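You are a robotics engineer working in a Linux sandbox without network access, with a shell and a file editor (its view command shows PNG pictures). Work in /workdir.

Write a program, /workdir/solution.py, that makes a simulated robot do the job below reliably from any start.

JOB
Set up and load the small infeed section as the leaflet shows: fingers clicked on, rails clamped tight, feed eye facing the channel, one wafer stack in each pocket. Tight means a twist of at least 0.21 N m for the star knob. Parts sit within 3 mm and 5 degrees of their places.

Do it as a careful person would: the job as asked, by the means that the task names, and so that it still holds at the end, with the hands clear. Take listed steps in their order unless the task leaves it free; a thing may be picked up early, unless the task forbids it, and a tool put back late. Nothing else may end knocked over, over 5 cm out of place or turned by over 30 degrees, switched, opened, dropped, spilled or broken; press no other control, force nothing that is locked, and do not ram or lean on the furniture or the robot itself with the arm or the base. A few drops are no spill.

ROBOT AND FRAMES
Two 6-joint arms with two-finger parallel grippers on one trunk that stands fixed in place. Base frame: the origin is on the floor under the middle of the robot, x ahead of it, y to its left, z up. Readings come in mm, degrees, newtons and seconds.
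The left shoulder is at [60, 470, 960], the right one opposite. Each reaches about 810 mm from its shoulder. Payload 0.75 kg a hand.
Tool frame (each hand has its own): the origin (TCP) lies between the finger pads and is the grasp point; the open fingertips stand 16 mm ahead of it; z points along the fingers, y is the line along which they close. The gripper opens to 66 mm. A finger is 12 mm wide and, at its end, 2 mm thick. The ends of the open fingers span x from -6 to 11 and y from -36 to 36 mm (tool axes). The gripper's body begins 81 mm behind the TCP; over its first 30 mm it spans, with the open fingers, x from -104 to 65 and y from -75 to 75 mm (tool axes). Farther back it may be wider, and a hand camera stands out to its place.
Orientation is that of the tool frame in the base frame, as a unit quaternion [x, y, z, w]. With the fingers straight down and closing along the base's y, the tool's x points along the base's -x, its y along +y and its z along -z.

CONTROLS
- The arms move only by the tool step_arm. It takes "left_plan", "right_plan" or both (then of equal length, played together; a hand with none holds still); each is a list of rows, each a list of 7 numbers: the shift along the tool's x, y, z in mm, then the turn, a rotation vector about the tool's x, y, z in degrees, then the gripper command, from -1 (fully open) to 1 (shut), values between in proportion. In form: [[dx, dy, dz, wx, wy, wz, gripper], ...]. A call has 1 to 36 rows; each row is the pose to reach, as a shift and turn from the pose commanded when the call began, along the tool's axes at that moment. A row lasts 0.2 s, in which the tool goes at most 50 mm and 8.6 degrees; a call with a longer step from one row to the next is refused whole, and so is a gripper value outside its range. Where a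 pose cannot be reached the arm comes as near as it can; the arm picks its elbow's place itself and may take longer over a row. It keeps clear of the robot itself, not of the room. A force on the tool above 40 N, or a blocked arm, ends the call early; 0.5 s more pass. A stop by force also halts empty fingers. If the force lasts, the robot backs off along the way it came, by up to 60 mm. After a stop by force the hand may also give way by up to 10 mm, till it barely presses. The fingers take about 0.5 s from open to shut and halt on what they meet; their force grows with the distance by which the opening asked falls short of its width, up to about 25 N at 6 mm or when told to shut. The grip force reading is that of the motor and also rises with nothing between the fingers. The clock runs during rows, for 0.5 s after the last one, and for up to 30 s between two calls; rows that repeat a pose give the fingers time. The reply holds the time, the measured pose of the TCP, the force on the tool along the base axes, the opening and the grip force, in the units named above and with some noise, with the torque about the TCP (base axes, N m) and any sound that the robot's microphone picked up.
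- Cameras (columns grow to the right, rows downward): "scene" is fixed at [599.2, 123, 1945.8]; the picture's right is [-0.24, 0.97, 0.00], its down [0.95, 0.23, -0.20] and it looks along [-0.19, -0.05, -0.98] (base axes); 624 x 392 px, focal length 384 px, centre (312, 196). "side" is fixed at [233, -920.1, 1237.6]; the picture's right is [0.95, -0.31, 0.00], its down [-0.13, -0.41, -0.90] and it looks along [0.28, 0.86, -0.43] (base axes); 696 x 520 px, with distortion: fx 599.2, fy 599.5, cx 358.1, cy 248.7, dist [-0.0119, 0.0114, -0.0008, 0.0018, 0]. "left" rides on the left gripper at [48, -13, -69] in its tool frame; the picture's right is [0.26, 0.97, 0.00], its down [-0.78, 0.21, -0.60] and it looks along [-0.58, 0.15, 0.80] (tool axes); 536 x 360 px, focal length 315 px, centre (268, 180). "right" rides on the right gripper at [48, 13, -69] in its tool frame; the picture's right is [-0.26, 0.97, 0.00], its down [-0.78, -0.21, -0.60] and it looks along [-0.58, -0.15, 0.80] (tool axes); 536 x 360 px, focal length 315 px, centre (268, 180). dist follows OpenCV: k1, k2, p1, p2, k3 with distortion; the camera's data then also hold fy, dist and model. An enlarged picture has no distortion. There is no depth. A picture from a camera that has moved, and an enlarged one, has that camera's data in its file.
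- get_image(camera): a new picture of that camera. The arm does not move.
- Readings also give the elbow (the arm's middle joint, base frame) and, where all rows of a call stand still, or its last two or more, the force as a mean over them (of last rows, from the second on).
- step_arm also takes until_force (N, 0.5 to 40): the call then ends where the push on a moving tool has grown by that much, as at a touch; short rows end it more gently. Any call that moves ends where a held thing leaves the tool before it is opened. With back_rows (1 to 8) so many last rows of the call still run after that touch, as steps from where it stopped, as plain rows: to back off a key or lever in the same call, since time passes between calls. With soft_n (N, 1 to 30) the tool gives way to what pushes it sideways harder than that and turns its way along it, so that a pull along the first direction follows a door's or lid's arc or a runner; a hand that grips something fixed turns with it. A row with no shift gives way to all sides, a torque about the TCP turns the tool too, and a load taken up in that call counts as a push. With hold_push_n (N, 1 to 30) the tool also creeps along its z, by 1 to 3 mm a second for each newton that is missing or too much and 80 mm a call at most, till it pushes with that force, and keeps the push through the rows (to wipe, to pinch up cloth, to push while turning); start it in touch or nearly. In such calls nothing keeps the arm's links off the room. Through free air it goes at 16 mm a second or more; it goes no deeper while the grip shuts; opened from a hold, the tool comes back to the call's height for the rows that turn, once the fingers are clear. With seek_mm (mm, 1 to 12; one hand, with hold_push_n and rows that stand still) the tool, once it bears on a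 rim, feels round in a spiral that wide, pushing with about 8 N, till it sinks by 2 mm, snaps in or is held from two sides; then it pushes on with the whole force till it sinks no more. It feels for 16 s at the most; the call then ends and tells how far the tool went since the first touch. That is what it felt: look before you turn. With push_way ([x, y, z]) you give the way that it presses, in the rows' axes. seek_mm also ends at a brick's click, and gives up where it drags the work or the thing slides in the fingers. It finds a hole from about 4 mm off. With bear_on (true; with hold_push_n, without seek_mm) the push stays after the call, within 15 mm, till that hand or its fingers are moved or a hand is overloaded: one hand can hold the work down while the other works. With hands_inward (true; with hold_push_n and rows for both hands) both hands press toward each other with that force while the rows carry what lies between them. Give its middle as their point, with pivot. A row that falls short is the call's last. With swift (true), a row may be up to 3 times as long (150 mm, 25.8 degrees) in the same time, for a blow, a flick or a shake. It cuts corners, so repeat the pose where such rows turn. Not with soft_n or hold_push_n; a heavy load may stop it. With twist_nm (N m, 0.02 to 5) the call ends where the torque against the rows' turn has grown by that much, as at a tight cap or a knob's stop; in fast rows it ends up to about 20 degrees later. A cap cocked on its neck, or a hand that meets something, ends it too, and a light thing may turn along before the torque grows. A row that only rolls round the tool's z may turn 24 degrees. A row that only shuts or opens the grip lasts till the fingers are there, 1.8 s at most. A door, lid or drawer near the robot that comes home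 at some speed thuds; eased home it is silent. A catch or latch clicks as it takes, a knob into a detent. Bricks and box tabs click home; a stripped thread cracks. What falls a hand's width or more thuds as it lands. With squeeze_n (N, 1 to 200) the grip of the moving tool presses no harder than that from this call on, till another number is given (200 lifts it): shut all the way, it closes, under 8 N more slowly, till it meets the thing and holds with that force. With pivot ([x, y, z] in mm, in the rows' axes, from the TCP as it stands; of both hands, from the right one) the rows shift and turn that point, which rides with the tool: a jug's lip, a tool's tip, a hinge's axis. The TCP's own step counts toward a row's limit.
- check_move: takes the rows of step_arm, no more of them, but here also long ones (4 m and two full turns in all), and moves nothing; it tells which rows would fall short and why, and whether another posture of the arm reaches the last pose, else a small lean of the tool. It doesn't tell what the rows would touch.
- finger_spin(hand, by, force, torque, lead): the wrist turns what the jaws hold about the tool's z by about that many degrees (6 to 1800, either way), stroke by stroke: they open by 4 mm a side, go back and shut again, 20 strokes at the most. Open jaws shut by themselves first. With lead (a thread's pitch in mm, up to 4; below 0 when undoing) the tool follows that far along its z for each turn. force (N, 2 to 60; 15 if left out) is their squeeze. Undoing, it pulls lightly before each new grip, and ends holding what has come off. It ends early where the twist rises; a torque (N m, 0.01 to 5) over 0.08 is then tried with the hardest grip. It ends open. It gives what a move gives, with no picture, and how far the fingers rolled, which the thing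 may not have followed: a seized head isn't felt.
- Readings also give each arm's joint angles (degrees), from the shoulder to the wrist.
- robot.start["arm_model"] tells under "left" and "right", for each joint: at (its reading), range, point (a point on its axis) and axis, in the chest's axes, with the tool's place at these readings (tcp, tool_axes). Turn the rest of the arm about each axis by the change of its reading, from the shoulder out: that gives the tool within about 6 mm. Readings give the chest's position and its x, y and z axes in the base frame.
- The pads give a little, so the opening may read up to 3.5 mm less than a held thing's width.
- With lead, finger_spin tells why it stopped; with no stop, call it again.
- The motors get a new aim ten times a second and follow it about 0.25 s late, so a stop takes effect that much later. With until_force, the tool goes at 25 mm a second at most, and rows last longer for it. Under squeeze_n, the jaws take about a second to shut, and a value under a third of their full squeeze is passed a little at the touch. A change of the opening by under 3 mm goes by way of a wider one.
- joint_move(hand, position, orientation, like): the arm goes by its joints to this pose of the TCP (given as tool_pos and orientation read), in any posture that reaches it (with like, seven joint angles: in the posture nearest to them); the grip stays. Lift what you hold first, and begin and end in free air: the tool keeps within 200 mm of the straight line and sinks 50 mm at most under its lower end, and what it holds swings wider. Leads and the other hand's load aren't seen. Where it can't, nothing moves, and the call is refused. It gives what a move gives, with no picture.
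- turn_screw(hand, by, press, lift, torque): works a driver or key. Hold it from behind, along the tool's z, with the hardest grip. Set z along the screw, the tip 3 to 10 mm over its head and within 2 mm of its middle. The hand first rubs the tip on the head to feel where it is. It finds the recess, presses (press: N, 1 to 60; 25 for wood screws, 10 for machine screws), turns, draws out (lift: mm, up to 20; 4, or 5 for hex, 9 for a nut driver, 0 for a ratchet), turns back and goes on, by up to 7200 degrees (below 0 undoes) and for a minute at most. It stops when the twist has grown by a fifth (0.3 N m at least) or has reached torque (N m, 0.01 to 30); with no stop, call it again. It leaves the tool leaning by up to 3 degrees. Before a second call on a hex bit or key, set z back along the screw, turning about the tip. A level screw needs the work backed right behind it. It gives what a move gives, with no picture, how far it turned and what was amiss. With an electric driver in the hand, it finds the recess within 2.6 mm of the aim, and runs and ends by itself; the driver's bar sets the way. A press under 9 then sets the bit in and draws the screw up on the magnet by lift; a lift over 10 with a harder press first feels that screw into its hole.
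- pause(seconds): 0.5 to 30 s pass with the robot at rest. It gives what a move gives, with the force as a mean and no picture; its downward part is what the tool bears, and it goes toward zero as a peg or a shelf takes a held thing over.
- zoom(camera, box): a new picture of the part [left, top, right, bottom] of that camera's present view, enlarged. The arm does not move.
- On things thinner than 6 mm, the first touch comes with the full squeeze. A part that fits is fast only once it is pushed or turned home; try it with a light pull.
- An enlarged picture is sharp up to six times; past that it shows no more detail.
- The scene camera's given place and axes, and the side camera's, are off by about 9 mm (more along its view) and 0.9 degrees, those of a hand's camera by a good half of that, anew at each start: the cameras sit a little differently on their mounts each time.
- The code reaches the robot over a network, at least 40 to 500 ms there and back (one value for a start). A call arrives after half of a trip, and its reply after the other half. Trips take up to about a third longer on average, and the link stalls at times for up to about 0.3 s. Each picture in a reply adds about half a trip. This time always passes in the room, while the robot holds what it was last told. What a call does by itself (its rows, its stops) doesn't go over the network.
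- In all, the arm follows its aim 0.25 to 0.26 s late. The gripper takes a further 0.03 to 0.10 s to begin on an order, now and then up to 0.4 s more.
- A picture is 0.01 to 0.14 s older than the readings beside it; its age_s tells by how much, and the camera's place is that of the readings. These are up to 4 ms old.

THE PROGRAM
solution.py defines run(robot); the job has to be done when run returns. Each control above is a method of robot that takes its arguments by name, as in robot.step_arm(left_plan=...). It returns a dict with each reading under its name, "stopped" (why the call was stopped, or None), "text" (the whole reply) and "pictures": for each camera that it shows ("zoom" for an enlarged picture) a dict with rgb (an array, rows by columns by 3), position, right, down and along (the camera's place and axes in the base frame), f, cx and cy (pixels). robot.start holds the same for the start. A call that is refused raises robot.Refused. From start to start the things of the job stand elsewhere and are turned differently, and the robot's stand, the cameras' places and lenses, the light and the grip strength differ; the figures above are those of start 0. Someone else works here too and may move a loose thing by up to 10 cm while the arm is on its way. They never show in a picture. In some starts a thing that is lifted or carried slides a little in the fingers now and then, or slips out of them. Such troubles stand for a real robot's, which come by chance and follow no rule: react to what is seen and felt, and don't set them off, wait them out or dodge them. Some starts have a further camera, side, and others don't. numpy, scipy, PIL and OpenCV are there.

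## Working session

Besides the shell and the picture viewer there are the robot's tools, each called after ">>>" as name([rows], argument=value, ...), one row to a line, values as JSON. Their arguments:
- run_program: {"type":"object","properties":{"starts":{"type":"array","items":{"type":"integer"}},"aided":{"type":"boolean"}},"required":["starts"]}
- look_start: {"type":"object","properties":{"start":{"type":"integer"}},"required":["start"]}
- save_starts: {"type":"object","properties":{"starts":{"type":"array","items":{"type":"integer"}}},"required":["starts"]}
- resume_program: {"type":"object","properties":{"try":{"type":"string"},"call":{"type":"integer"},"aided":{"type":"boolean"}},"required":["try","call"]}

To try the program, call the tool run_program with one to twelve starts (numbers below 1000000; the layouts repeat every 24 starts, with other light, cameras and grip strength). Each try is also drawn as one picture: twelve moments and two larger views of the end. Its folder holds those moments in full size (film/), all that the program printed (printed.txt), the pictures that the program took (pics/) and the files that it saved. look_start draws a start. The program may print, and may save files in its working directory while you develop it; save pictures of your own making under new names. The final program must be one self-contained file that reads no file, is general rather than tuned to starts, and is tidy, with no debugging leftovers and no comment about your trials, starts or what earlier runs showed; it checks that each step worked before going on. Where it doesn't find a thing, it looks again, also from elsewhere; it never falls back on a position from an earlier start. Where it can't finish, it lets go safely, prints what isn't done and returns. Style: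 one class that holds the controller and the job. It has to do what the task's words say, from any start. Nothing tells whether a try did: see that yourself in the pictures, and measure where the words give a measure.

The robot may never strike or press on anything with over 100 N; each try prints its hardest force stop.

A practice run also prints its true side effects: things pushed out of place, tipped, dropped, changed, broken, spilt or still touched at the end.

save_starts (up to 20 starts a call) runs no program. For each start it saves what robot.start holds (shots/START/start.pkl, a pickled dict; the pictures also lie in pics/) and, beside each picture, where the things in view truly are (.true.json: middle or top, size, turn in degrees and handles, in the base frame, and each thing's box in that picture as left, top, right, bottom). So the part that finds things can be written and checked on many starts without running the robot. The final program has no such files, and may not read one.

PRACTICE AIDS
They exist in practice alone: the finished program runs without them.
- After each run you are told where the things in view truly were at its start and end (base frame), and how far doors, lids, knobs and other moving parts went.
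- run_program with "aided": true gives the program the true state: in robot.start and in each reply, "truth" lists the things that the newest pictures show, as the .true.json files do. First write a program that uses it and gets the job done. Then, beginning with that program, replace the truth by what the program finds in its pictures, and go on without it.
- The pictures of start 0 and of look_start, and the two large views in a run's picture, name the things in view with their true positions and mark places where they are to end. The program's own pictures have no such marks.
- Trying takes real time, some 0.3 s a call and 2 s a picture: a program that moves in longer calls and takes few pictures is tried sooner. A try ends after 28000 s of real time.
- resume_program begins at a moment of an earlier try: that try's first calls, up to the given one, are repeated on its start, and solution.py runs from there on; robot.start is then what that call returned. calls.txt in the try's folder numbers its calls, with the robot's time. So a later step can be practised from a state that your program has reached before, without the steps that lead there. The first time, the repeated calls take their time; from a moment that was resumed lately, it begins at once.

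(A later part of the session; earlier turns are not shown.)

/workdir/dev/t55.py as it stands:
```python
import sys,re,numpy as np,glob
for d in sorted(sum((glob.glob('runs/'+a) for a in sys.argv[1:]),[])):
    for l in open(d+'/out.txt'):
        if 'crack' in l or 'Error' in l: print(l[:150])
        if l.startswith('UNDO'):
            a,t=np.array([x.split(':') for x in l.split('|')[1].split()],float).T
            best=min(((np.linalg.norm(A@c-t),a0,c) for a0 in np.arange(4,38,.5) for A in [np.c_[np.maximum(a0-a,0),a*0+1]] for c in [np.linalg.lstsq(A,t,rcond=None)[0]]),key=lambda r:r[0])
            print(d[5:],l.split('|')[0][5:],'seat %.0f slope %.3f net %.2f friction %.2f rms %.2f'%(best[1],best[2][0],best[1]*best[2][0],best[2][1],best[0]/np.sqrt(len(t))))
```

>>> run_program(starts=[144,149,145,150,154,156,159,167], aided=true)

```text
start 144: the program ran to its end; ended at 3230 s after 1444 calls; force stops 0; side effects: none; picture: runs/052_start144/film.png
truly, at the start (base frame, mm): short guide rail middle [377.0, -34.0, 749.0], turned -94.0 degrees; short guide rail middle [459.0, 10.0, 749.0], turned -90.0 degrees; small wafer stack middle [578.0, -315.0, 764.0], turned -43.0 degrees; small wafer stack middle [478.0, -369.0, 764.0], turned 111.0 degrees; small wafer stack middle [448.0, -478.0, 764.0], turned -47.0 degrees; small wafer stack middle [405.0, -347.0, 764.0], turned -89.0 degrees; small wafer stack middle [774.0, -312.0, 764.0], turned -152.0 degrees; small wafer stack middle [673.0, -373.0, 764.0], turned -14.0 degrees; pusher finger middle [655.0, 353.0, 764.0], turned -80.0 degrees; pusher finger middle [517.0, 496.0, 764.0], turned 12.0 degrees; pusher finger middle [746.0, 414.0, 764.0], turned 25.0 degrees;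 pusher finger middle [694.0, 295.0, 764.0], turned 61.0 degrees; pusher finger middle [378.0, 474.0, 764.0], turned -145.0 degrees; pusher finger middle [387.0, 337.0, 764.0], turned 129.0 degrees; pusher finger middle [520.0, 16.0, 764.0], turned 68.0 degrees; star knob middle [373.0, 389.0, 753.0], turned 138.0 degrees
truly, at the end (base frame, mm): short guide rail middle [559.0, 30.0, 795.0], turned -90.0 degrees; short guide rail middle [651.0, 31.0, 795.0], turned -90.0 degrees; small wafer stack middle [605.0, -10.0, 808.0], turned -90.0 degrees; small wafer stack middle [605.0, 69.0, 808.0], turned -90.0 degrees; small wafer stack middle [605.0, -88.0, 809.0], turned -91.0 degrees; small wafer stack middle [605.0, -163.0, 808.0], turned 90.0 degrees; small wafer stack middle [605.0, 225.0, 808.0], turned -90.0 degrees; small wafer stack middle [605.0, 148.0, 809.0], turned 90.0 degrees; pusher finger middle [605.0, 108.0, 795.0], turned -91.0 degrees; pusher finger middle [605.0, 30.0, 795.0], turned -89.0 degrees; pusher finger middle [605.0, 186.0, 795.0], turned -90.0 degrees; pusher finger middle [605.0, 264.0, 795.0], turned 90.0 degrees; pusher finger middle [605.0, -126.0, 795.0], turned -89.0 degrees; pusher finger middle [605.0, -48.0, 795.0], turned -90.0 degrees; pusher finger middle [605.0, -204.0, 795.0], turned -90.0 degrees; star knob middle [558.0, -125.0, 817.0], turned 111.0 degrees

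start 149: the program ran to its end; ended at 3114 s after 1444 calls; force stops 0; side effects: none; picture: runs/052_start149/film.png
truly, at the start (base frame, mm): short guide rail middle [384.0, 113.0, 749.0], turned -94.0 degrees; short guide rail middle [459.0, 26.0, 749.0], turned -90.0 degrees; small wafer stack middle [642.0, -403.0, 764.0], turned -106.0 degrees; small wafer stack middle [434.0, -325.0, 764.0], turned 44.0 degrees; small wafer stack middle [567.0, -387.0, 764.0], turned 101.0 degrees; small wafer stack middle [449.0, -433.0, 764.0], turned -36.0 degrees; small wafer stack middle [661.0, -283.0, 764.0], turned 5.0 degrees; small wafer stack middle [525.0, -306.0, 764.0], turned 22.0 degrees; pusher finger middle [463.0, 351.0, 764.0], turned -135.0 degrees; pusher finger middle [588.0, 348.0, 764.0], turned -114.0 degrees; pusher finger middle [522.0, 311.0, 764.0], turned 49.0 degrees; pusher finger middle [419.0, 410.0, 764.0], turned 26.0 degrees; pusher finger middle [495.0, 401.0, 764.0], turned 97.0 degrees; pusher finger middle [745.0, 331.0, 764.0], turned 59.0 degrees; pusher finger middle [517.0, 165.0, 764.0], turned 135.0 degrees; star knob middle [639.0, 397.0, 753.0], turned -117.0 degrees
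truly, at the end (base frame, mm): short guide rail middle [652.0, 30.0, 795.0], turned -90.0 degrees; short guide rail middle [559.0, 30.0, 795.0], turned -90.0 degrees; small wafer stack middle [605.0, -87.0, 808.0], turned -90.0 degrees; small wafer stack middle [605.0, -10.0, 808.0], turned -90.0 degrees; small wafer stack middle [605.0, 69.0, 809.0], turned -90.0 degrees; small wafer stack middle [605.0, -166.0, 808.0], turned -90.0 degrees; small wafer stack middle [605.0, 226.0, 808.0], turned 90.0 degrees; small wafer stack middle [605.0, 148.0, 808.0], turned -90.0 degrees; pusher finger middle [605.0, -48.0, 795.0], turned 90.0 degrees; pusher finger middle [605.0, 108.0, 795.0], turned -91.0 degrees; pusher finger middle [605.0, 186.0, 795.0], turned 89.0 degrees; pusher finger middle [605.0, 30.0, 795.0], turned 90.0 degrees; pusher finger middle [605.0, -126.0, 795.0], turned -89.0 degrees; pusher finger middle [605.0, -204.0, 795.0], turned -90.0 degrees; pusher finger middle [605.0, 264.0, 795.0], turned 89.0 degrees; star knob middle [558.0, -126.0, 817.0], turned -138.0 degrees

start 145: the program ran to its end; ended at 2538 s after 1153 calls; force stops 0; side effects: none; picture: runs/052_start145/film.png
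truly, at the start (base frame, mm): short guide rail middle [301.0, -14.0, 749.0], turned -91.0 degrees; short guide rail middle [370.0, -16.0, 749.0], turned -90.0 degrees; small wafer stack middle [306.0, -524.0, 764.0], turned 66.0 degrees; small wafer stack middle [496.0, -342.0, 764.0], turned 104.0 degrees; small wafer stack middle [633.0, -380.0, 764.0], turned 158.0 degrees; small wafer stack middle [633.0, -135.0, 764.0], turned -68.0 degrees; small wafer stack middle [411.0, -540.0, 764.0], turned 174.0 degrees; small wafer stack middle [390.0, -396.0, 764.0], turned -9.0 degrees; pusher finger middle [672.0, 379.0, 764.0], turned -78.0 degrees; pusher finger middle [609.0, 334.0, 764.0], turned 101.0 degrees; pusher finger middle [508.0, 286.0, 764.0], turned 22.0 degrees; pusher finger middle [579.0, 380.0, 764.0], turned -4.0 degrees; pusher finger middle [317.0, 399.0, 764.0], turned 8.0 degrees; pusher finger middle [369.0, 392.0, 764.0], turned -72.0 degrees; pusher finger middle [448.0, 393.0, 764.0], turned 75.0 degrees; star knob middle [492.0, 331.0, 753.0], turned -83.0 degrees
truly, at the end (base frame, mm): short guide rail middle [551.0, -20.0, 795.0], turned -90.0 degrees; short guide rail middle [459.0, -20.0, 795.0], turned -90.0 degrees; small wafer stack middle [505.0, 20.0, 808.0], turned 90.0 degrees; small wafer stack middle [505.0, -136.0, 808.0], turned 90.0 degrees; small wafer stack middle [505.0, 175.0, 809.0], turned -90.0 degrees; small wafer stack middle [505.0, -215.0, 809.0], turned -90.0 degrees; small wafer stack middle [505.0, 97.0, 808.0], turned 90.0 degrees; small wafer stack middle [505.0, -59.0, 808.0], turned 90.0 degrees; pusher finger middle [505.0, 58.0, 795.0], turned -90.0 degrees; pusher finger middle [505.0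, -254.0, 795.0], turned 91.0 degrees; pusher finger middle [505.0, 214.0, 795.0], turned 90.0 degrees; pusher finger middle [505.0, 136.0, 795.0], turned -90.0 degrees; pusher finger middle [505.0, -98.0, 795.0], turned -90.0 degrees; pusher finger middle [505.0, -176.0, 795.0], turned 90.0 degrees; pusher finger middle [505.0, -20.0, 795.0], turned 90.0 degrees; star knob middle [552.0, 135.0, 817.0], turned -65.0 degrees

start 150: the program ran to its end; ended at 2476 s after 1159 calls; force stops 0; side effects: none; picture: runs/052_start150/film.png
truly, at the start (base frame, mm): short guide rail middle [271.0, -31.0, 749.0], turned -92.0 degrees; short guide rail middle [371.0, -101.0, 749.0], turned -90.0 degrees; small wafer stack middle [319.0, -418.0, 764.0], turned -24.0 degrees; small wafer stack middle [291.0, -550.0, 764.0], turned -59.0 degrees; small wafer stack middle [720.0, -446.0, 764.0], turned 161.0 degrees; small wafer stack middle [378.0, -538.0, 764.0], turned 98.0 degrees; small wafer stack middle [480.0, -536.0, 764.0], turned 73.0 degrees; small wafer stack middle [477.0, -426.0, 764.0], turned -174.0 degrees; pusher finger middle [267.0, 434.0, 764.0], turned 110.0 degrees; pusher finger middle [482.0, 262.0, 764.0], turned 62.0 degrees; pusher finger middle [416.0, 357.0, 764.0], turned -121.0 degrees; pusher finger middle [371.0, 268.0, 764.0], turned -161.0 degrees; pusher finger middle [553.0, 429.0, 764.0], turned -110.0 degrees; pusher finger middle [507.0, 464.0, 764.0], turned 118.0 degrees; pusher finger middle [352.0, 377.0, 764.0], turned -162.0 degrees; star knob middle [644.0, 153.0, 753.0], turned -56.0 degrees
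truly, at the end (base frame, mm): short guide rail middle [458.0, -69.0, 795.0], turned -90.0 degrees; short guide rail middle [552.0, -70.0, 795.0], turned -90.0 degrees; small wafer stack middle [505.0, -188.0, 809.0], turned -90.0 degrees; small wafer stack middle [505.0, -265.0, 808.0], turned -90.0 degrees; small wafer stack middle [505.0, 125.0, 809.0], turned -90.0 degrees; small wafer stack middle [505.0, -109.0, 809.0], turned 90.0 degrees; small wafer stack middle [505.0, -31.0, 808.0], turned -90.0 degrees; small wafer stack middle [505.0, 47.0, 808.0], turned 90.0 degrees; pusher finger middle [505.0, -226.0, 795.0], turned -90.0 degrees; pusher finger middle [505.0, 86.0, 795.0], turned 90.0 degrees; pusher finger middle [505.0, -148.0, 795.0], turned -90.0 degrees; pusher finger middle [505.0, 164.0, 795.0], turned -90.0 degrees; pusher finger middle [505.0, -304.0, 795.0], turned 90.0 degrees; pusher finger middle [505.0, -70.0, 795.0], turned 90.0 degrees; pusher finger middle [505.0, 8.0, 795.0], turned -90.0 degrees; star knob middle [459.0, -226.0, 817.0], turned 10.0 degrees

start 154: the program ran to its end; ended at 3034 s after 1391 calls; force stops 1, the hardest at 40 N; side effects: none; picture: runs/052_start154/film.png
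truly, at the start (base frame, mm): short guide rail middle [342.0, 124.0, 749.0], turned -91.0 degrees; short guide rail middle [425.0, 6.0, 749.0], turned -94.0 degrees; small wafer stack middle [730.0, -346.0, 764.0], turned 113.0 degrees; small wafer stack middle [404.0, -295.0, 764.0], turned 33.0 degrees; small wafer stack middle [444.0, -378.0, 764.0], turned 0.0 degrees; small wafer stack middle [539.0, -349.0, 764.0], turned 163.0 degrees; small wafer stack middle [522.0, -254.0, 764.0], turned -104.0 degrees; small wafer stack middle [648.0, -237.0, 764.0], turned 152.0 degrees; pusher finger middle [755.0, 368.0, 764.0], turned 30.0 degrees; pusher finger middle [354.0, 572.0, 764.0], turned -63.0 degrees; pusher finger middle [543.0, 554.0, 764.0], turned -7.0 degrees; pusher finger middle [418.0, 363.0, 764.0], turned 154.0 degrees; pusher finger middle [631.0, 534.0, 764.0], turned -46.0 degrees; pusher finger middle [540.0, 389.0, 764.0], turned 60.0 degrees; pusher finger middle [286.0, 215.0, 764.0], turned -108.0 degrees; star knob middle [488.0, 481.0, 753.0], turned 38.0 degrees
truly, at the end (base frame, mm): short guide rail middle [601.0, 81.0, 795.0], turned -90.0 degrees; short guide rail middle [509.0, 81.0, 795.0], turned -90.0 degrees; small wafer stack middle [555.0, -116.0, 808.0], turned -90.0 degrees; small wafer stack middle [555.0, 40.0, 808.0], turned -90.0 degrees; small wafer stack middle [555.0, 120.0, 809.0], turned 90.0 degrees; small wafer stack middle [554.0, 197.0, 809.0], turned -88.0 degrees; small wafer stack middle [555.0, -37.0, 809.0], turned -90.0 degrees; small wafer stack middle [555.0, 275.0, 808.0], turned -90.0 degrees; pusher finger middle [555.0, 314.0, 795.0], turned -90.0 degrees; pusher finger middle [555.0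, 2.0, 795.0], turned 90.0 degrees; pusher finger middle [555.0, 236.0, 795.0], turned -90.0 degrees; pusher finger middle [555.0, -154.0, 795.0], turned 90.0 degrees; pusher finger middle [555.0, 80.0, 795.0], turned -90.0 degrees; pusher finger middle [555.0, 158.0, 795.0], turned 90.0 degrees; pusher finger middle [555.0, -76.0, 795.0], turned -91.0 degrees; star knob middle [601.0, 237.0, 817.0], turned 136.0 degrees

start 156: the program ran to its end; ended at 4917 s after 2280 calls; force stops 6, the hardest at 40 N; side effects: none; picture: runs/052_start156/film.png
truly, at the start (base frame, mm): short guide rail middle [342.0, -137.0, 749.0], turned -88.0 degrees; short guide rail middle [409.0, -124.0, 749.0], turned -90.0 degrees; small wafer stack middle [560.0, -596.0, 764.0], turned 160.0 degrees; small wafer stack middle [335.0, -531.0, 764.0], turned 162.0 degrees; small wafer stack middle [471.0, -464.0, 764.0], turned -99.0 degrees; small wafer stack middle [439.0, -542.0, 764.0], turned -70.0 degrees; small wafer stack middle [669.0, -449.0, 764.0], turned -112.0 degrees; small wafer stack middle [723.0, -558.0, 764.0], turned 117.0 degrees; pusher finger middle [468.0, 38.0, 764.0], turned 60.0 degrees; pusher finger middle [290.0, 198.0, 764.0], turned -67.0 degrees; pusher finger middle [515.0, 209.0, 764.0], turned 85.0 degrees; pusher finger middle [640.0, 315.0, 764.0], turned 52.0 degrees; pusher finger middle [464.0, 274.0, 764.0], turned -172.0 degrees; pusher finger middle [446.0, 376.0, 764.0], turned 164.0 degrees; pusher finger middle [429.0, 338.0, 764.0], turned 171.0 degrees; star knob middle [590.0, 206.0, 753.0], turned -56.0 degrees
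truly, at the end (base frame, mm): short guide rail middle [601.0, -120.0, 795.0], turned -90.0 degrees; short guide rail middle [508.0, -119.0, 795.0], turned -90.0 degrees; small wafer stack middle [555.0, -158.0, 808.0], turned 90.0 degrees; small wafer stack middle [555.0, -81.0, 808.0], turned 90.0 degrees; small wafer stack middle [555.0, 75.0, 808.0], turned -90.0 degrees; small wafer stack middle [555.0, -236.0, 808.0], turned 90.0 degrees; small wafer stack middle [555.0, -2.0, 808.0], turned -90.0 degrees; small wafer stack middle [555.0, -314.0, 809.0], turned 90.0 degrees; pusher finger middle [555.0, 114.0, 795.0], turned 90.0 degrees; pusher finger middle [555.0, -198.0, 795.0], turned 90.0 degrees; pusher finger middle [555.0, -120.0, 795.0], turned 89.0 degrees; pusher finger middle [555.0, -276.0, 795.0], turned -92.0 degrees; pusher finger middle [555.0, -42.0, 795.0], turned 90.0 degrees; pusher finger middle [555.0, -354.0, 795.0], turned 90.0 degrees; pusher finger middle [555.0, 36.0, 795.0], turned 90.0 degrees; star knob middle [602.0, -276.0, 817.0], turned -3.0 degrees

start 159: the program ran to its end; ended at 1731 s after 616 calls; force stops 0; side effects: none; picture: runs/052_start159/film.png
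truly, at the start (base frame, mm): short guide rail middle [282.0, -28.0, 749.0], turned -86.0 degrees; short guide rail middle [373.0, -71.0, 749.0], turned -91.0 degrees; small wafer stack middle [400.0, -420.0, 764.0], turned 167.0 degrees; small wafer stack middle [626.0, -391.0, 764.0], turned -18.0 degrees; small wafer stack middle [318.0, -373.0, 764.0], turned -125.0 degrees; small wafer stack middle [650.0, -307.0, 764.0], turned 57.0 degrees; small wafer stack middle [484.0, -339.0, 764.0], turned -38.0 degrees; small wafer stack middle [296.0, -499.0, 764.0], turned 92.0 degrees; pusher finger middle [316.0, 388.0, 764.0], turned -145.0 degrees; pusher finger middle [483.0, 362.0, 764.0], turned 168.0 degrees; pusher finger middle [529.0, 372.0, 764.0], turned -170.0 degrees; pusher finger middle [316.0, 304.0, 764.0], turned 3.0 degrees; pusher finger middle [714.0, 490.0, 764.0], turned 115.0 degrees; pusher finger middle [524.0, 328.0, 764.0], turned -104.0 degrees; pusher finger middle [649.0, 80.0, 764.0], turned -67.0 degrees; star knob middle [572.0, 445.0, 753.0], turned -178.0 degrees
truly, at the end (base frame, mm): short guide rail middle [367.0, -31.0, 779.0], turned -109.0 degrees; short guide rail middle [373.0, -77.0, 749.0], turned -90.0 degrees; small wafer stack middle [400.0, -420.0, 764.0], turned 167.0 degrees; small wafer stack middle [626.0, -391.0, 764.0], turned -18.0 degrees; small wafer stack middle [318.0, -373.0, 764.0], turned -125.0 degrees; small wafer stack middle [650.0, -307.0, 764.0], turned 57.0 degrees; small wafer stack middle [484.0, -339.0, 764.0], turned -38.0 degrees; small wafer stack middle [296.0, -499.0, 764.0], turned 92.0 degrees; pusher finger middle [505.0, -48.0, 795.0], turned -90.0 degrees; pusher finger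 middle [505.0, 108.0, 795.0], turned 90.0 degrees; pusher finger middle [505.0, 186.0, 795.0], turned -91.0 degrees; pusher finger middle [505.0, 30.0, 795.0], turned 90.0 degrees; pusher finger middle [505.0, -126.0, 795.0], turned 91.0 degrees; pusher finger middle [505.0, -204.0, 795.0], turned 90.0 degrees; pusher finger middle [505.0, 264.0, 795.0], turned -90.0 degrees; star knob middle [572.0, 445.0, 753.0], turned -178.0 degrees

start 167: the program ran to its end; ended at 3442 s after 1371 calls; force stops 0; side effects: none; picture: runs/052_start167/film.png
truly, at the start (base frame, mm): short guide rail middle [333.0, 180.0, 749.0], turned 86.0 degrees; short guide rail middle [421.0, 264.0, 749.0], turned 92.0 degrees; small wafer stack middle [372.0, -174.0, 764.0], turned -60.0 degrees; small wafer stack middle [328.0, -307.0, 764.0], turned -147.0 degrees; small wafer stack middle [508.0, -327.0, 764.0], turned -176.0 degrees; small wafer stack middle [653.0, -222.0, 764.0], turned -103.0 degrees; small wafer stack middle [550.0, -231.0, 764.0], turned 114.0 degrees; small wafer stack middle [511.0, -126.0, 764.0], turned 92.0 degrees; pusher finger middle [341.0, 588.0, 764.0], turned 138.0 degrees; pusher finger middle [379.0, 632.0, 764.0], turned 79.0 degrees; pusher finger middle [435.0, 549.0, 764.0], turned 131.0 degrees; pusher finger middle [421.0, 604.0, 764.0], turned -75.0 degrees; pusher finger middle [668.0, 271.0, 764.0], turned -143.0 degrees; pusher finger middle [579.0, 707.0, 764.0], turned -167.0 degrees; pusher finger middle [636.0, 553.0, 764.0], turned 74.0 degrees; star knob middle [509.0, 628.0, 753.0], turned 6.0 degrees
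truly, at the end (base frame, mm): short guide rail middle [601.0, 180.0, 795.0], turned 90.0 degrees; short guide rail middle [508.0, 180.0, 795.0], turned 90.0 degrees; small wafer stack middle [555.0, 141.0, 809.0], turned 90.0 degrees; small wafer stack middle [555.0, 219.0, 808.0], turned 90.0 degrees; small wafer stack middle [555.0, 63.0, 809.0], turned 90.0 degrees; small wafer stack middle [555.0, -14.0, 808.0], turned -90.0 degrees; small wafer stack middle [555.0, 297.0, 808.0], turned -90.0 degrees; small wafer stack middle [555.0, 376.0, 808.0], turned 90.0 degrees; pusher finger middle [555.0, 258.0, 795.0], turned 90.0 degrees; pusher finger middle [555.0, 336.0, 795.0], turned 90.0 degrees; pusher finger middle [555.0, 102.0, 795.0], turned 90.0 degrees; pusher finger middle [555.0, 24.0, 795.0], turned 90.0 degrees; pusher finger middle [555.0, 414.0, 795.0], turned -91.0 degrees; pusher finger middle [555.0, 180.0, 795.0], turned 90.0 degrees; pusher finger middle [555.0, -54.0, 795.0], turned -89.0 degrees; star knob middle [602.0, 24.0, 817.0], turned 23.0 degrees
```

```bash
cd /workdir && python dev/t55.py '052*' | cut -c1-170; for d in runs/052*; do echo $d; grep "#### PRINT" $d/out.txt | cut -c1-140 | uniq -c; done
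```

```text
052_start144 0 span 26 tilt 20 grip 29.4 turned 2224 undone 17 36 back 3  seat 18 slope 0.024 net 0.43 friction 0.14 rms 0.05
052_start144 1 span 26 tilt 30 grip 30.5 turned 2174 undone 16 35 back 6  seat 24 slope 0.016 net 0.39 friction 0.11 rms 0.03
052_start144 2 span 51 tilt 0 grip 30.4 turned 2217 undone 18 38 back 4  seat 25 slope 0.018 net 0.46 friction 0.10 rms 0.04
    raise RuntimeError(f"the {arm.name} hand did not get round the {part.kind.name}")

RuntimeError: the right hand did not get round the knob

052_start145 0 span 51 tilt 5 grip 32.4 turned 2205 undone 18 38 back 3  seat 31 slope 0.016 net 0.49 friction 0.01 rms 0.03
052_start145 1 span 51 tilt 0 grip 33.4 turned 2231 undone 17 38 back 4  seat 24 slope 0.023 net 0.56 friction 0.11 rms 0.04
052_start145 2 span 51 tilt 0 grip 32.9 turned 2230 undone 19 39 back 3  seat 26 slope 0.019 net 0.50 friction 0.05 rms 0.04
052_start145 3 span 77 tilt 0 grip 33.0 turned 2236 undone 18 38 back 4  seat 28 slope 0.019 net 0.53 friction 0.11 rms 0.04
052_start149 0 span 26 tilt 20 grip 27.4 turned 2246 undone 17 37 back 3  seat 16 slope 0.011 net 0.19 friction 0.10 rms 0.04
    raise RuntimeError(f"the {part.kind.name} was hard to see")

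RuntimeError: the knob was hard to see

052_start149 2 span 51 tilt 0 grip 26.9 turned 2246 undone 19 38 back 3  seat 17 slope 0.018 net 0.30 friction 0.10 rms 0.04
052_start149 3 span 51 tilt 10 grip 27.0 turned 2246 undone 17 37 back 3  seat 28 slope 0.012 net 0.35 friction 0.04 rms 0.03
052_start150 0 span 26 tilt 15 grip 32.7 turned 2218 undone 17 38 back 4  seat 30 slope 0.009 net 0.28 friction 0.12 rms 0.04
052_start150 1 span 51 tilt 0 grip 32.7 turned 2225 undone 17 37 back 4  seat 34 slope 0.015 net 0.50 friction 0.09 rms 0.04
052_start150 2 span 51 tilt 0 grip 33.1 turned 2233 undone 19 39 back 3  seat 24 slope 0.018 net 0.44 friction 0.09 rms 0.03
052_start150 3 span 51 tilt 0 grip 33.4 turned 2217 undone 18 38 back 4  seat 28 slope 0.020 net 0.57 friction 0.11 rms 0.05
052_start154 0 span 51 tilt 0 grip 20.8 turned 2246 undone 18 38 back 4  seat 19 slope 0.012 net 0.23 friction 0.08 rms 0.04
    raise RuntimeError(f"the {part.kind.name} was hard to see")

RuntimeError: the knob was hard to see

052_start154 2 span 51 tilt 0 grip 21.0 turned 2264 undone 18 39 back 4  seat 20 slope 0.015 net 0.29 friction 0.09 rms 0.04
052_start154 3 span 51 tilt 0 grip 21.4 turned 2246 undone 3 -13 back 3  seat 19 slope 0.015 net 0.28 friction 0.09 rms 0.03
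    raise RuntimeError(f"the {part.kind.name} was hard to see")

RuntimeError: the knob was hard to see

052_start156 1 span 51 tilt 0 grip 33.2 turned 2236 undone 15 35 back 4  seat 35 slope 0.015 net 0.54 friction 0.10 rms 0.03
052_start156 2 span 26 tilt 10 grip 0.2 turned 2249 undone 0 0 back 0  seat 14 slope 0.012 net 0.17 friction 0.02 rms 0.10
052_start156 3 span 51 tilt 0 grip 32.9 turned 2231 undone 17 37 back 4  seat 32 slope 0.017 net 0.52 friction 0.09 rms 0.04
    raise LookupError("not all parts are to be found")

LookupError: not all parts are to be found

052_start167 0 span 51 tilt 0 grip 32.8 turned 2246 undone 18 39 back 4  seat 22 slope 0.023 net 0.50 friction 0.12 rms 0.03
    raise RuntimeError(f"the {part.kind.name} was hard to see")

RuntimeError: the knob was hard to see

052_start167 2 span 51 tilt 0 grip 32.3 turned 2223 undone 18 38 back 4  seat 22 slope 0.022 net 0.48 friction 0.09 rms 0.05
052_start167 3 span 51 tilt 30 grip 32.9 turned 2286 undone 14 34 back 8  seat 9 slope 0.006 net 0.05 friction 0.30 rms 0.06
runs/052_start144
      1 #### PRINT Trying again: the eye sits askew in the right hand
      1 #### PRINT Trying again: the right hand's grip has to be planned anew
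runs/052_start145
runs/052_start149
      1 #### PRINT Trying again: the stack slipped out of the right hand
runs/052_start150
      1 #### PRINT Trying again: the stack is no longer where it was
runs/052_start154
      1 #### PRINT Trying again: the knob is no longer where it was
runs/052_start156
      1 #### PRINT Trying again: the rail slipped out of the left hand
      5 #### PRINT Trying again: the knob does not go into its place
      3 #### PRINT Trying again: the left hand did not get round the knob
runs/052_start159
      2 #### PRINT Trying again: the rail slipped out of the right hand
      1 #### PRINT Trying again: the rail slipped out of the left hand
runs/052_start167
      1 #### PRINT Trying again: the stack is no longer where it was
```

```bash
cd /workdir; awk '/ROUTE.*rail/{f=1} f' runs/052_start159/out.txt | cut -c1-230 | head -90
```

```text
(no output)
```

View /workdir/runs/052_start159/film.png

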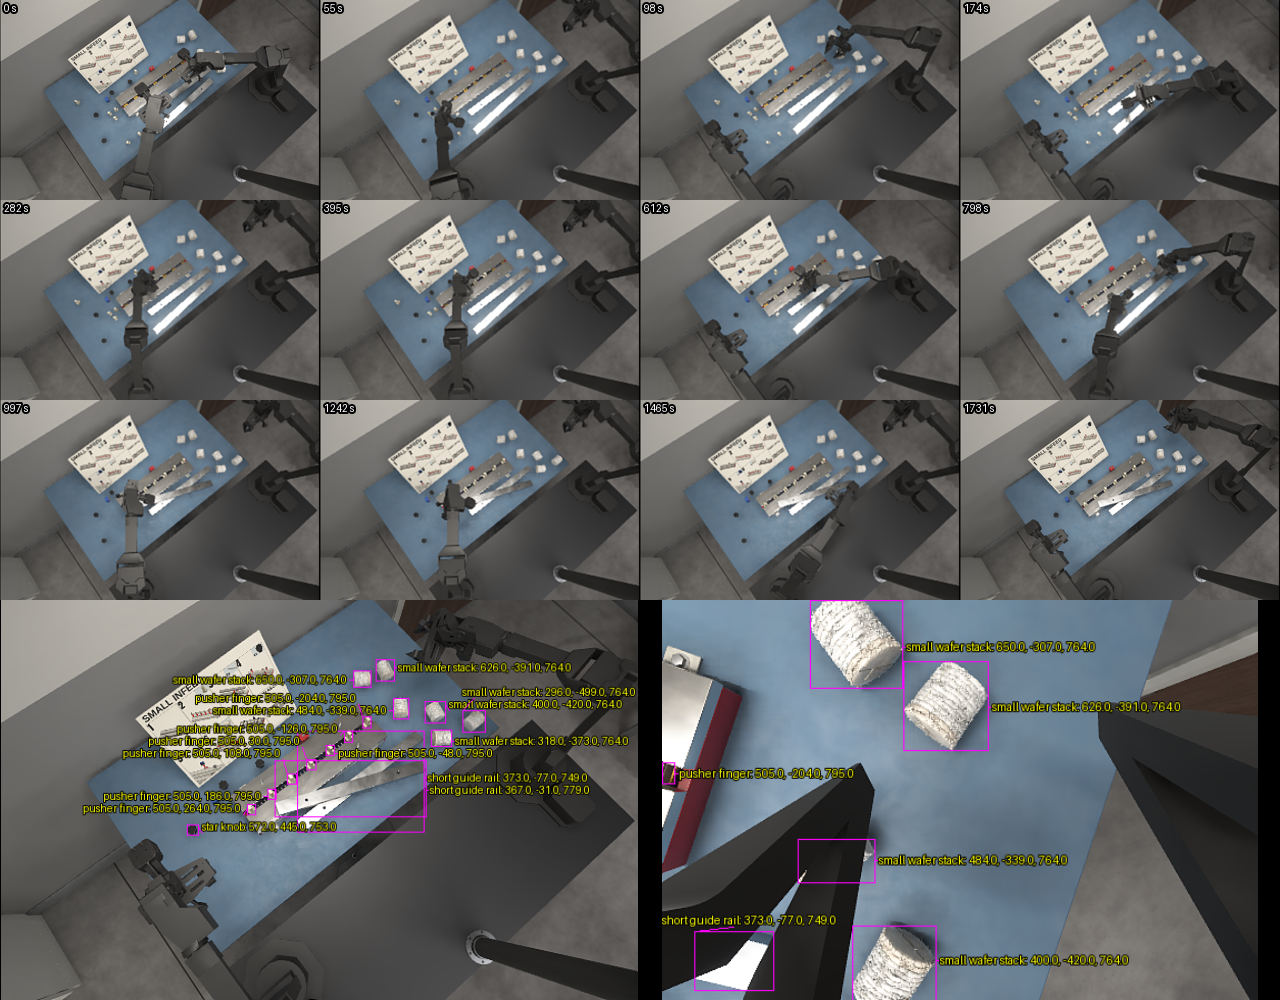

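```bash
cd /workdir && n=$(grep -n "CHECKPOINT" runs/052_start159/out.txt | sed -n 8p | cut -d: -f1); tail -n +$n runs/052_start159/out.txt | cut -c1-215 | head -70; tail -14 runs/052_start159/out.txt | cut -c1-200
```

```text
CHECKPOINT ['2 x rail not in place', '4 x knob not in place', '1 x eye not in place', '6 x stack not in place'] 291 696.9
   locate v064 l rail True merit 1.00 sup 1.00 n 112 [281.9 -31.4 748.8] yaw 93.1 tilt 0.0 moved [ 0.4  0.9 -1. ] TRUE d [-0.1 -3.4 -0.2] -0.9 t0  
   locate v065 r rail True merit 0.80 sup 0.90 n 107 [281.3 -31.1 749.4] yaw 93.2 tilt 0.0 moved [-0.5  0.4  0.6] TRUE d [-0.7 -3.1  0.4] -0.8 t0  
  take [306 737] [(39.8, 21.8, array([-1.4,  1.2, -0.9, -0.1, -0.1,  0.1])), (39.8, 21.6, array([-0.4, -0.1, -0.8,  0.1,  0.1, -0.1]))]
   ! [307 740] ['stopped in row 11 (right hand): the held thing left the tool; the commanded pose is now the measured one']
#### PRINT Trying again: the rail slipped out of the right hand
CHECKPOINT ['2 x rail not in place', '4 x knob not in place', '1 x eye not in place', '6 x stack not in place'] 309 742.3
  lower [314 753] True (array([ 0. ,  1. , 10.4]), -4.2) -> (array([ 0.3, -0. ,  0.7]), -1.7)
   withdraw [316 758] [39.8] [(54.0, 54.0)]
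   withdraw [318 762] [0.0] [(54.0, 54.0)]
   locate v066 l rail True merit 0.99 sup 0.99 n 112 [372.4 -75.8 748.7] yaw 88.5 tilt 0.0 moved [ 0.4 -0.3 -0.7] TRUE d [-0.6 -4.8 -0.3] -0.5 t0  
   locate v067 r rail True merit 0.80 sup 0.89 n 107 [372.3 -75.9 749.1] yaw 88.5 tilt 0.1 moved [-0.1 -0.   0.4] TRUE d [-0.7 -4.9  0.1] -0.5 t0  
  take [334 804] [(39.8, 21.7, array([ 0.4,  0.5, -1. ,  0. ,  0. , -0.1])), (39.8, 21.9, array([ 0.5, -0.2,  0.2, -0.1, -0. , -0.1]))]
   ! [336 812] ['stopped in row 18 (right hand): the held thing left the tool; the commanded pose is now the measured one']
#### PRINT Trying again: the rail slipped out of the right hand
CHECKPOINT ['2 x rail not in place', '4 x knob not in place', '1 x eye not in place', '6 x stack not in place'] 338 814.1
  lower [349 838] True (array([-2.7, -3.2, 13. ]), -3.3) -> (array([-1.7, -3.4,  4.1]), 0.9)
   withdraw [351 842] [39.8] [(54.0, 54.0)]
   withdraw [353 846] [0.0] [(54.0, 53.6)]
   locate v068 l rail True merit 0.98 sup 0.98 n 112 [281.8 -30.7 749. ] yaw 93.3 tilt 0.1 moved [ 0.4  0.3 -0.4] TRUE d [-0.2 -3.7 -0. ] -0.7 t0  
   locate v069 r rail True merit 0.77 sup 0.87 n 107 [281.5 -30.6 749.5] yaw 93.3 tilt 0.1 moved [-0.3  0.1  0.6] TRUE d [-0.5 -3.6  0.5] -0.7 t0  
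  take [371 893] [(39.8, 21.8, array([-0.1,  0.5, -0.1,  0. ,  0.1,  0.2])), (39.8, 22.6, array([ 0.3, -0.2,  0.2,  0.1,  0.1,  0.1]))]
   ! [373 902] ['stopped in row 24 (left hand): the held thing left the tool; the commanded pose is now the measured one']
#### PRINT Trying again: the rail slipped out of the left hand
CHECKPOINT ['2 x rail not in place', '4 x knob not in place', '1 x eye not in place', '6 x stack not in place'] 375 903.9
   rub 0.9 (array([5. , 1.2, 7. ]), 12.9) -> (array([4.4, 0.8, 7.1]), 5.3)
   rub 2.0 (array([4.7, 0.8, 7.2]), 13.2) -> (array([3.5, 0.5, 7.2]), 4.2)
  lower [385 934] False (array([ 1.9, -1.9, 12.2]), -2.3) -> (array([3.8, 0.6, 7. ]), 12.4)
   withdraw [387 938] [46.4] [(54.0, 54.4)]
   withdraw [389 942] [0.0] [(54.0, 54.0)]
   locate v071 l eye True merit 0.93 sup 0.93 n 144 [616.8 327.5 756.5] yaw 72.6 tilt 0.2 moved [-0.7  0.4  0.3]  [0. 0. 0. 0.] 
   locate v072 l knob True merit 0.95 sup 0.97 n 176 [418.3 488.  752.7] yaw 171.8 tilt 0.1 moved [-1.2  0.9 -0.4]   
   locate v073 l knob True merit 0.86 sup 0.89 n 227 [578.  437.2 754. ] yaw 27.3 tilt 0.0 moved [0.5 0.1 0.9] TRUE d [ 6.  -7.8  1. ] -0.4 t0  
   locate v074 l knob True merit 0.82 sup 0.89 n 272 [620.4 142.9 753.2] yaw -1.4 tilt 0.0 moved [ 0.9 -0.3  0.1]   
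  scan v070 [396 954] left [ 428.  523. 1057.] missing [0, 1, 1, 0, 6] cpu 13.8
   locate v076 l rail True merit 0.93 sup 0.97 n 215 [372.1 -82.7 748.1] yaw 89.0 tilt 0.5 moved [-3.4 -0.8 -1. ] TRUE d [-0.9 -5.7 -0.9] -1.0 t0  
   locate v077 l stack True merit 0.85 sup 0.90 n 183 [ 313.4 -376.9  763.9] yaw 57.7 tilt 0.0 moved [-0.  -0.  -0.2] TRUE d [-4.6 -3.9 -0.1] 2.7 t0  
   locate v078 l stack True merit 0.90 sup 0.92 n 193 [ 620.4 -399.3  763.9] yaw 159.2 tilt 0.0 moved [-1.   1.5 -0.2] TRUE d [-5.6 -8.3 -0.1] -2.8 t0  
   locate v079 l stack True merit 0.88 sup 0.92 n 189 [ 646.3 -315.7  764.1] yaw 56.3 tilt 0.1 moved [-1.2  1.1 -0. ] TRUE d [-3.7 -8.7  0.1] -0.7 t0  
  scan v075 [402 976] left [ 396.  -20. 1041.] missing [0, 0, 1, 0, 3] cpu 15.2
  scan v080 [404 997] left [ 476.  254. 1057.] missing [0, 1, 1, 0, 3] cpu 10.5
   locate v082 r stack True merit 0.89 sup 0.91 n 185 [ 289.9 -504.2  764.4] yaw 93.4 tilt 0.0 moved [0.4 0.7 0.3] TRUE d [-6.1 -5.2  0.4] 1.4 t0  
   locate v083 r stack True merit 0.84 sup 0.86 n 174 [ 395.5 -425.7  764.3] yaw 168.1 tilt 0.0 moved [0.1 1.1 0.2] TRUE d [-4.5 -5.7  0.3] 1.1 t0  
   locate v084 r stack True merit 0.85 sup 0.87 n 175 [ 479.  -346.1  764. ] yaw 144.1 tilt 0.0 moved [-0.5 -1.2 -0.1] TRUE d [-5.  -7.1  0. ] 2.1 t0  
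  scan v081 [410 1020] right [ 275. -392. 1063.] missing [0, 1, 1, 0, 0] cpu 7.6
  scan v085 [412 1034] right [ 417. -265. 1063.] missing [0, 1, 1, 0, 0] cpu 2.6
   locate v087 l knob True merit 0.76 sup 0.81 n 260 [635.8 276.6 752.9] yaw 36.0 tilt 0.1 moved [ 0.4 -0.6 -0.2]   
  scan v086 [416 1044] left [ 277.  427. 1060.] missing [0, 1, 0, 0, 0] cpu 2.9
  scan v088 [418 1055] left [ 591.  389. 1058.] missing [0, 1, 0, 0, 0] cpu 1.0
  scan v089 [420 1061] left [ 532.  459. 1067.] missing [0, 1, 0, 0, 0] cpu 0.8
  scan v090 [423 1073] right [ 443. -331. 1058.] missing [0, 1, 0, 0, 0] cpu 0.8
  scan v091 [425 1079] right [ 290. -159. 1050.] missing [0, 1, 0, 0, 0] cpu 0.9
  scan v092 [427 1086] right [ 583. -191. 1060.] missing [0, 1, 0, 0, 0] cpu 0.9
  scan v093 [429 1092] right [ 495.  -91. 1007.] missing [0, 1, 0, 0, 0] cpu 0.9
  scan v094 [432 1106] left [ 420.  427. 1062.] missing [0, 1, 0, 0, 0] cpu 0.8
  scan v095 [435 1115] left [ 643.  294. 1045.] missing [0, 1, 0, 0, 0] cpu 0.9
  scan v096 [439 1130] right [ 375. -317. 1054.] missing [0, 1, 0, 0, 0] cpu 0.8
  scan v097 [442 1138] right [ 267.  -29. 1058.] missing [0, 1, 0, 0, 0] cpu 0.9
  scan v098 [445 1146] right [ 554. -224. 1046.] missing [0, 1, 0, 0, 0] cpu 0.9
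  scan v099 [447 1153] right [ 434. -229. 1054.] missing [0, 1, 0, 0, 0] cpu 0.8
   locate v100 l knob True merit 0.85 sup 0.96 n 238 [620.2 143.  753.6] yaw -1.8 tilt 0.0 moved [-0.2  0.2  0.4]   
   locate v101 l knob True merit 0.80 sup 0.83 n 235 [635.2 277.1 753.5] yaw 36.3 tilt 0.1 moved [-0.6  0.5  0.5]   
  scan v102 [456 1177] left [ 289.  266. 1063.] missing [0, 1, 0, 0, 0] cpu 0.9
  scan v103 [458 1184] left [ 262.   73. 1059.] missing [0, 1, 0, 0, 0] cpu 0.9
  scan v104 [461 1194] right [ 272. -403. 1062.] missing [0, 1, 0, 0, 0] cpu 0.8
  scan v105 [463 1200] right [ 394. -268. 1057.] missing [0, 1, 0, 0, 0] cpu 0.8
  scan v106 [465 1206] right [ 446.  -97. 1046.] missing [0, 1, 0, 0, 0] cpu 0.9
  scan v107 [468 1216] left [ 277.  426. 1063.] missing [0, 1, 0, 0, 0] cpu 0.8
  scan v108 [470 1224] left [ 574.  524. 1059.] missing [0, 1, 0, 0, 0] cpu 0.9
  scan v109 [472 1230] left [ 584.  210. 1008.] missing [0, 1, 0, 0, 0] cpu 0.9
    self.advance()
    ~~~~~~~~~~~~^^
  File "solution.py", line 2197, in advance
    checkpoint(s, s.undone()); super().advance()
                               ~~~~~~~~~~~~~~~^^
  File "solution.py", line 2035, in advance
    self.find_missing()
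    ~~~~~~~~~~~~~~~~~^^
  File "solution.py", line 2001, in find_missing
    raise LookupError("not all parts are to be found")
LookupError: not all parts are to be found

({'joint_move': (14, 16), 'step_arm': (384, 860), 'get_image': (115, 69), 'pause': (15, 15), 'zoom': (88, 81)}, 1460, 343) [616 1730] 414 MB
06:28:28 ['2 x rail not in place', '4 x knob not in place', '1 x eye not in place', '6 x stack not in place']
```

```bash
cd /workdir && cat src/e4_job.py; wc -l src/*
```

```text
    # ------------------------------------------------------------------------ the job

    def check_place(self, arm, part, grip):
        """Looks at a part that has been set in; if it is not true in its place, it counts as loose again."""
        self.hover(arm, part, grip)
        seen = False
        for viewer in itertools.chain([arm], (view.arm for view in self.views_round(part))):
            if self.locate(viewer, part):
                seen = True
                if is_true(part, self.bed):
                    return
        part.place, part.doubt = None, 0.0
        if not seen:
            self.lose(part)
        raise RuntimeError(f"the {part.kind.name} is not true in its place")

    def press_home(self, part):
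        """Presses on a part that has not clicked, or may have come unclipped, with the tips of the shut jaws."""
        self.ground = ground_of(self.things(part))
        grips = presses(part.kind)
        ways = self.ways(part.kind, self.bed @ part.kind.places[part.place], grips)
        hand, k = np.unravel_index(ways.costs.argmin(), ways.costs.shape)
        arm, home = self.arms[hand], ways.tools[hand, k]
        part.pose = nearest(part.pose @ np.array(part.kind.turns), home @ inverse(grips[k].pose))
        self.check_place(arm, part, grips[k])
        top = home if part.fast else pose_of((part.pose @ grips[k].pose)[:3, 3], home)
        self.set_jaws([arm], 0.5)
        self.travel(arm, shift(z=16) @ top)
        self.settle([(arm, shift(z=10) @ top)], (0.8, 0.8, 3))
        self.heard, part.doubt = [], 0.0
        self.glide([(arm, top)], 4)
        snapped = self.click(arm, home)
        self.pops -= snapped and part.fast
        for other in self.parts if self.pops <= 0 else ():
            other.doubt = 0.0
        part.fast |= snapped
        self.glide([(arm, shift(z=25) @ home)], 7)
        if not part.fast:
            part.place = None
            raise RuntimeError(f"the {part.kind.name} does not click")

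    def move(self, part, place):
        """Brings a part to its place, setting it down on the way where the grip or the hand has to change."""
        for _ in range(4):
            if part.kind is EYE:
                self.find_lens(part)
            leg = self.route(part, place)
            self.take(part, [(leg.arm, leg.grip)])
            if leg.place is not None:
                self.set_in(leg.goal, place)
                self.check_place(leg.arm, part, leg.grip)
                return
            self.set_down(leg.goal)
        raise RuntimeError(f"the {part.kind.name} gets no nearer to its place")

    def put_aside(self, part, hindered=None):
        """Brings a part into the open, and away from one that it hinders."""
        part.shifts += 1
        leg = self.route(part, None, hindered)
        self.take(part, [(leg.arm, leg.grip)])
        self.set_down(leg.goal)
        self.approach(leg.arm, part, leg.grip)

    def lay_back(self, part):
        """Takes a fallen rail by its middle and lays it where it was picked up."""
        goal = nearest([self.berth @ flip for flip in FLIPS], part.pose)
        costs = sum(self.ways(RAIL, pose, RAIL.rough_grips).costs for pose in (part.pose, goal))
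        hand, k = np.unravel_index(costs.argmin(), costs.shape)
        part.shifts += 1
        if costs.min() < HOPELESS:
            self.take(part, [(self.arms[hand], RAIL.rough_grips[k])])
            self.set_down(goal)

    def mount_rail(self, part, place):
        goal = self.bed @ RAIL.places[place]
        part.pose = nearest([part.pose @ flip for flip in FLIPS], goal)
        self.ground = ground_of(self.things(part))
        costs, grips = zip(*self.rail_grips(part))
        for arm in self.arms:
            self.rest(arm)
        if not part.fallen:
            self.berth = part.pose
        elif self.berth is not None and max(costs) + 20 * part.trouble > 55 and part.shifts < 2:
            self.lay_back(part)
            return
        if max(costs) > HOPELESS:
            raise RuntimeError("there is no way to bring the rail to its place")
        self.take(part, list(zip(self.arms, grips)))
        self.set_in(goal, place)
        for arm in self.arms:
            self.check_place(arm, part, arm.grip)

    def clear_ahead(self):
        """Fetches those parts into the open that would be hard to reach once the bed is built up."""
        bare = built = self.things(*self.parts)
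        for kind in KINDS:
            built = joined(built, *(placed(kind.shape, self.bed @ place) for place in kind.places))
            for part in self.loose(kind) if kind is not RAIL else ():
                cost = self.awkwardness(part, built)
                if cost > 12 and part.shifts < 2 and self.awkwardness(part, bare) < cost - 5:
                    other = self.obstacle(part)
                    self.put_aside(other or part, other and part)
                    return True
        return False

    def forget_loose(self):
        self.parts, self.lost = [part for part in self.parts if part.place is not None], []

    def find_missing(self):
        """Looks where parts were lost, then all over the table, and in the end for all loose parts afresh."""
        searches = 0
        while any(map(self.missing, KINDS)):
            if searches == 4:
                raise LookupError("not all parts are to be found")
            if searches == 2:
                self.forget_loose()
            searches += not self.lost
            self.survey(self.lost.pop() if self.lost else None, fallen=True)
        self.lost = []

    def recover(self):
        """Frees the hands after a mishap; what they still hold is set down in the open."""
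        arms = self.holders()
        if arms and arms[0].part.kind is RAIL:
            self.set_down(arms[0].part.pose)
        elif arms:
            arm, hand = arms[0], int(arms[0] is self.arms[1])
            self.ground = ground_of(self.things())
            stops = self.stops(arm.part.kind, [arm.grip], [380, self.tool(arm)[1, 3], TABLE], 4, arm.part.fallen)
            best = min(stops, key=lambda ways: ways.costs[hand, 0])
            self.set_down(best.tools[hand, 0] @ inverse(arm.grip.pose))
        for arm in self.arms:
            if arm.low:
                self.withdraw([arm])

    def slack(self):
        """The parts that are in their places but not known to be fast."""
        return [part for part in self.parts if part.place is not None and (part.doubt or not part.fast)]

    def undone(self):
        kinds = filter(self.open_places, KINDS)
        return ([f"{len(self.open_places(kind))} x {kind.name} not in place" for kind in kinds]
                + [f"1 x {part.kind.name} not fast" for part in self.slack()])

    def advance(self):
        """Does the next step of the leaflet."""
        self.recover()
        self.find_missing()
        self.cleared = self.cleared or not self.clear_ahead()
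        if not self.cleared:
            return
        if self.slack():
            part = max(self.slack(), key=lambda part: part.doubt)
            (self.tighten if part.kind is KNOB else self.press_home)(part)
        else:
            part, place = self.choose(next(filter(self.open_places, KINDS)))
            other = self.obstacle(part)
            if other:
                self.put_aside(other, part)
            elif part.kind is RAIL:
                self.mount_rail(part, place)
            else:
                self.move(part, place)

    def prepare(self):
        self.find_leaflet(self.find_bed())
        self.survey()
        self.front = min([self.bed[0, 3] - 150, *(part.pose[0, 3] for part in self.parts)])

    def work(self):
        """Goes on step by step; after three mishaps in a row it looks for all loose parts afresh."""
        steps = mishaps = 0
        while self.undone() and steps < 100 and mishaps < 12:
            steps += 1
            try:
                self.advance()
                mishaps = 0
            except (RuntimeError, self.robot.Refused) as mishap:
                print("Trying again:", mishap)
                mishaps += 1
                if mishaps % 3 == 0:
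                    self.forget_loose()

    def finish(self):
        """Sets down what the hands may still hold and takes them clear of the work."""
        for step in (self.recover, *(functools.partial(self.rest, arm) for arm in self.arms)):
            try:
                step()
            except (RuntimeError, self.robot.Refused) as mishap:
                print("While clearing the hands:", mishap)
   181 src/a_geometry.py
   166 src/b2_parts.py
   120 src/b_arm.py
   188 src/c_vision.py
   200 src/cc_finding.py
   122 src/cd_planning.py
   307 src/d_control.py
   212 src/e1_survey.py
   118 src/e2_choosing.py
   273 src/e3_handling.py
   190 src/e4_job.py
    12 src/f_run.py
  2089 total
```

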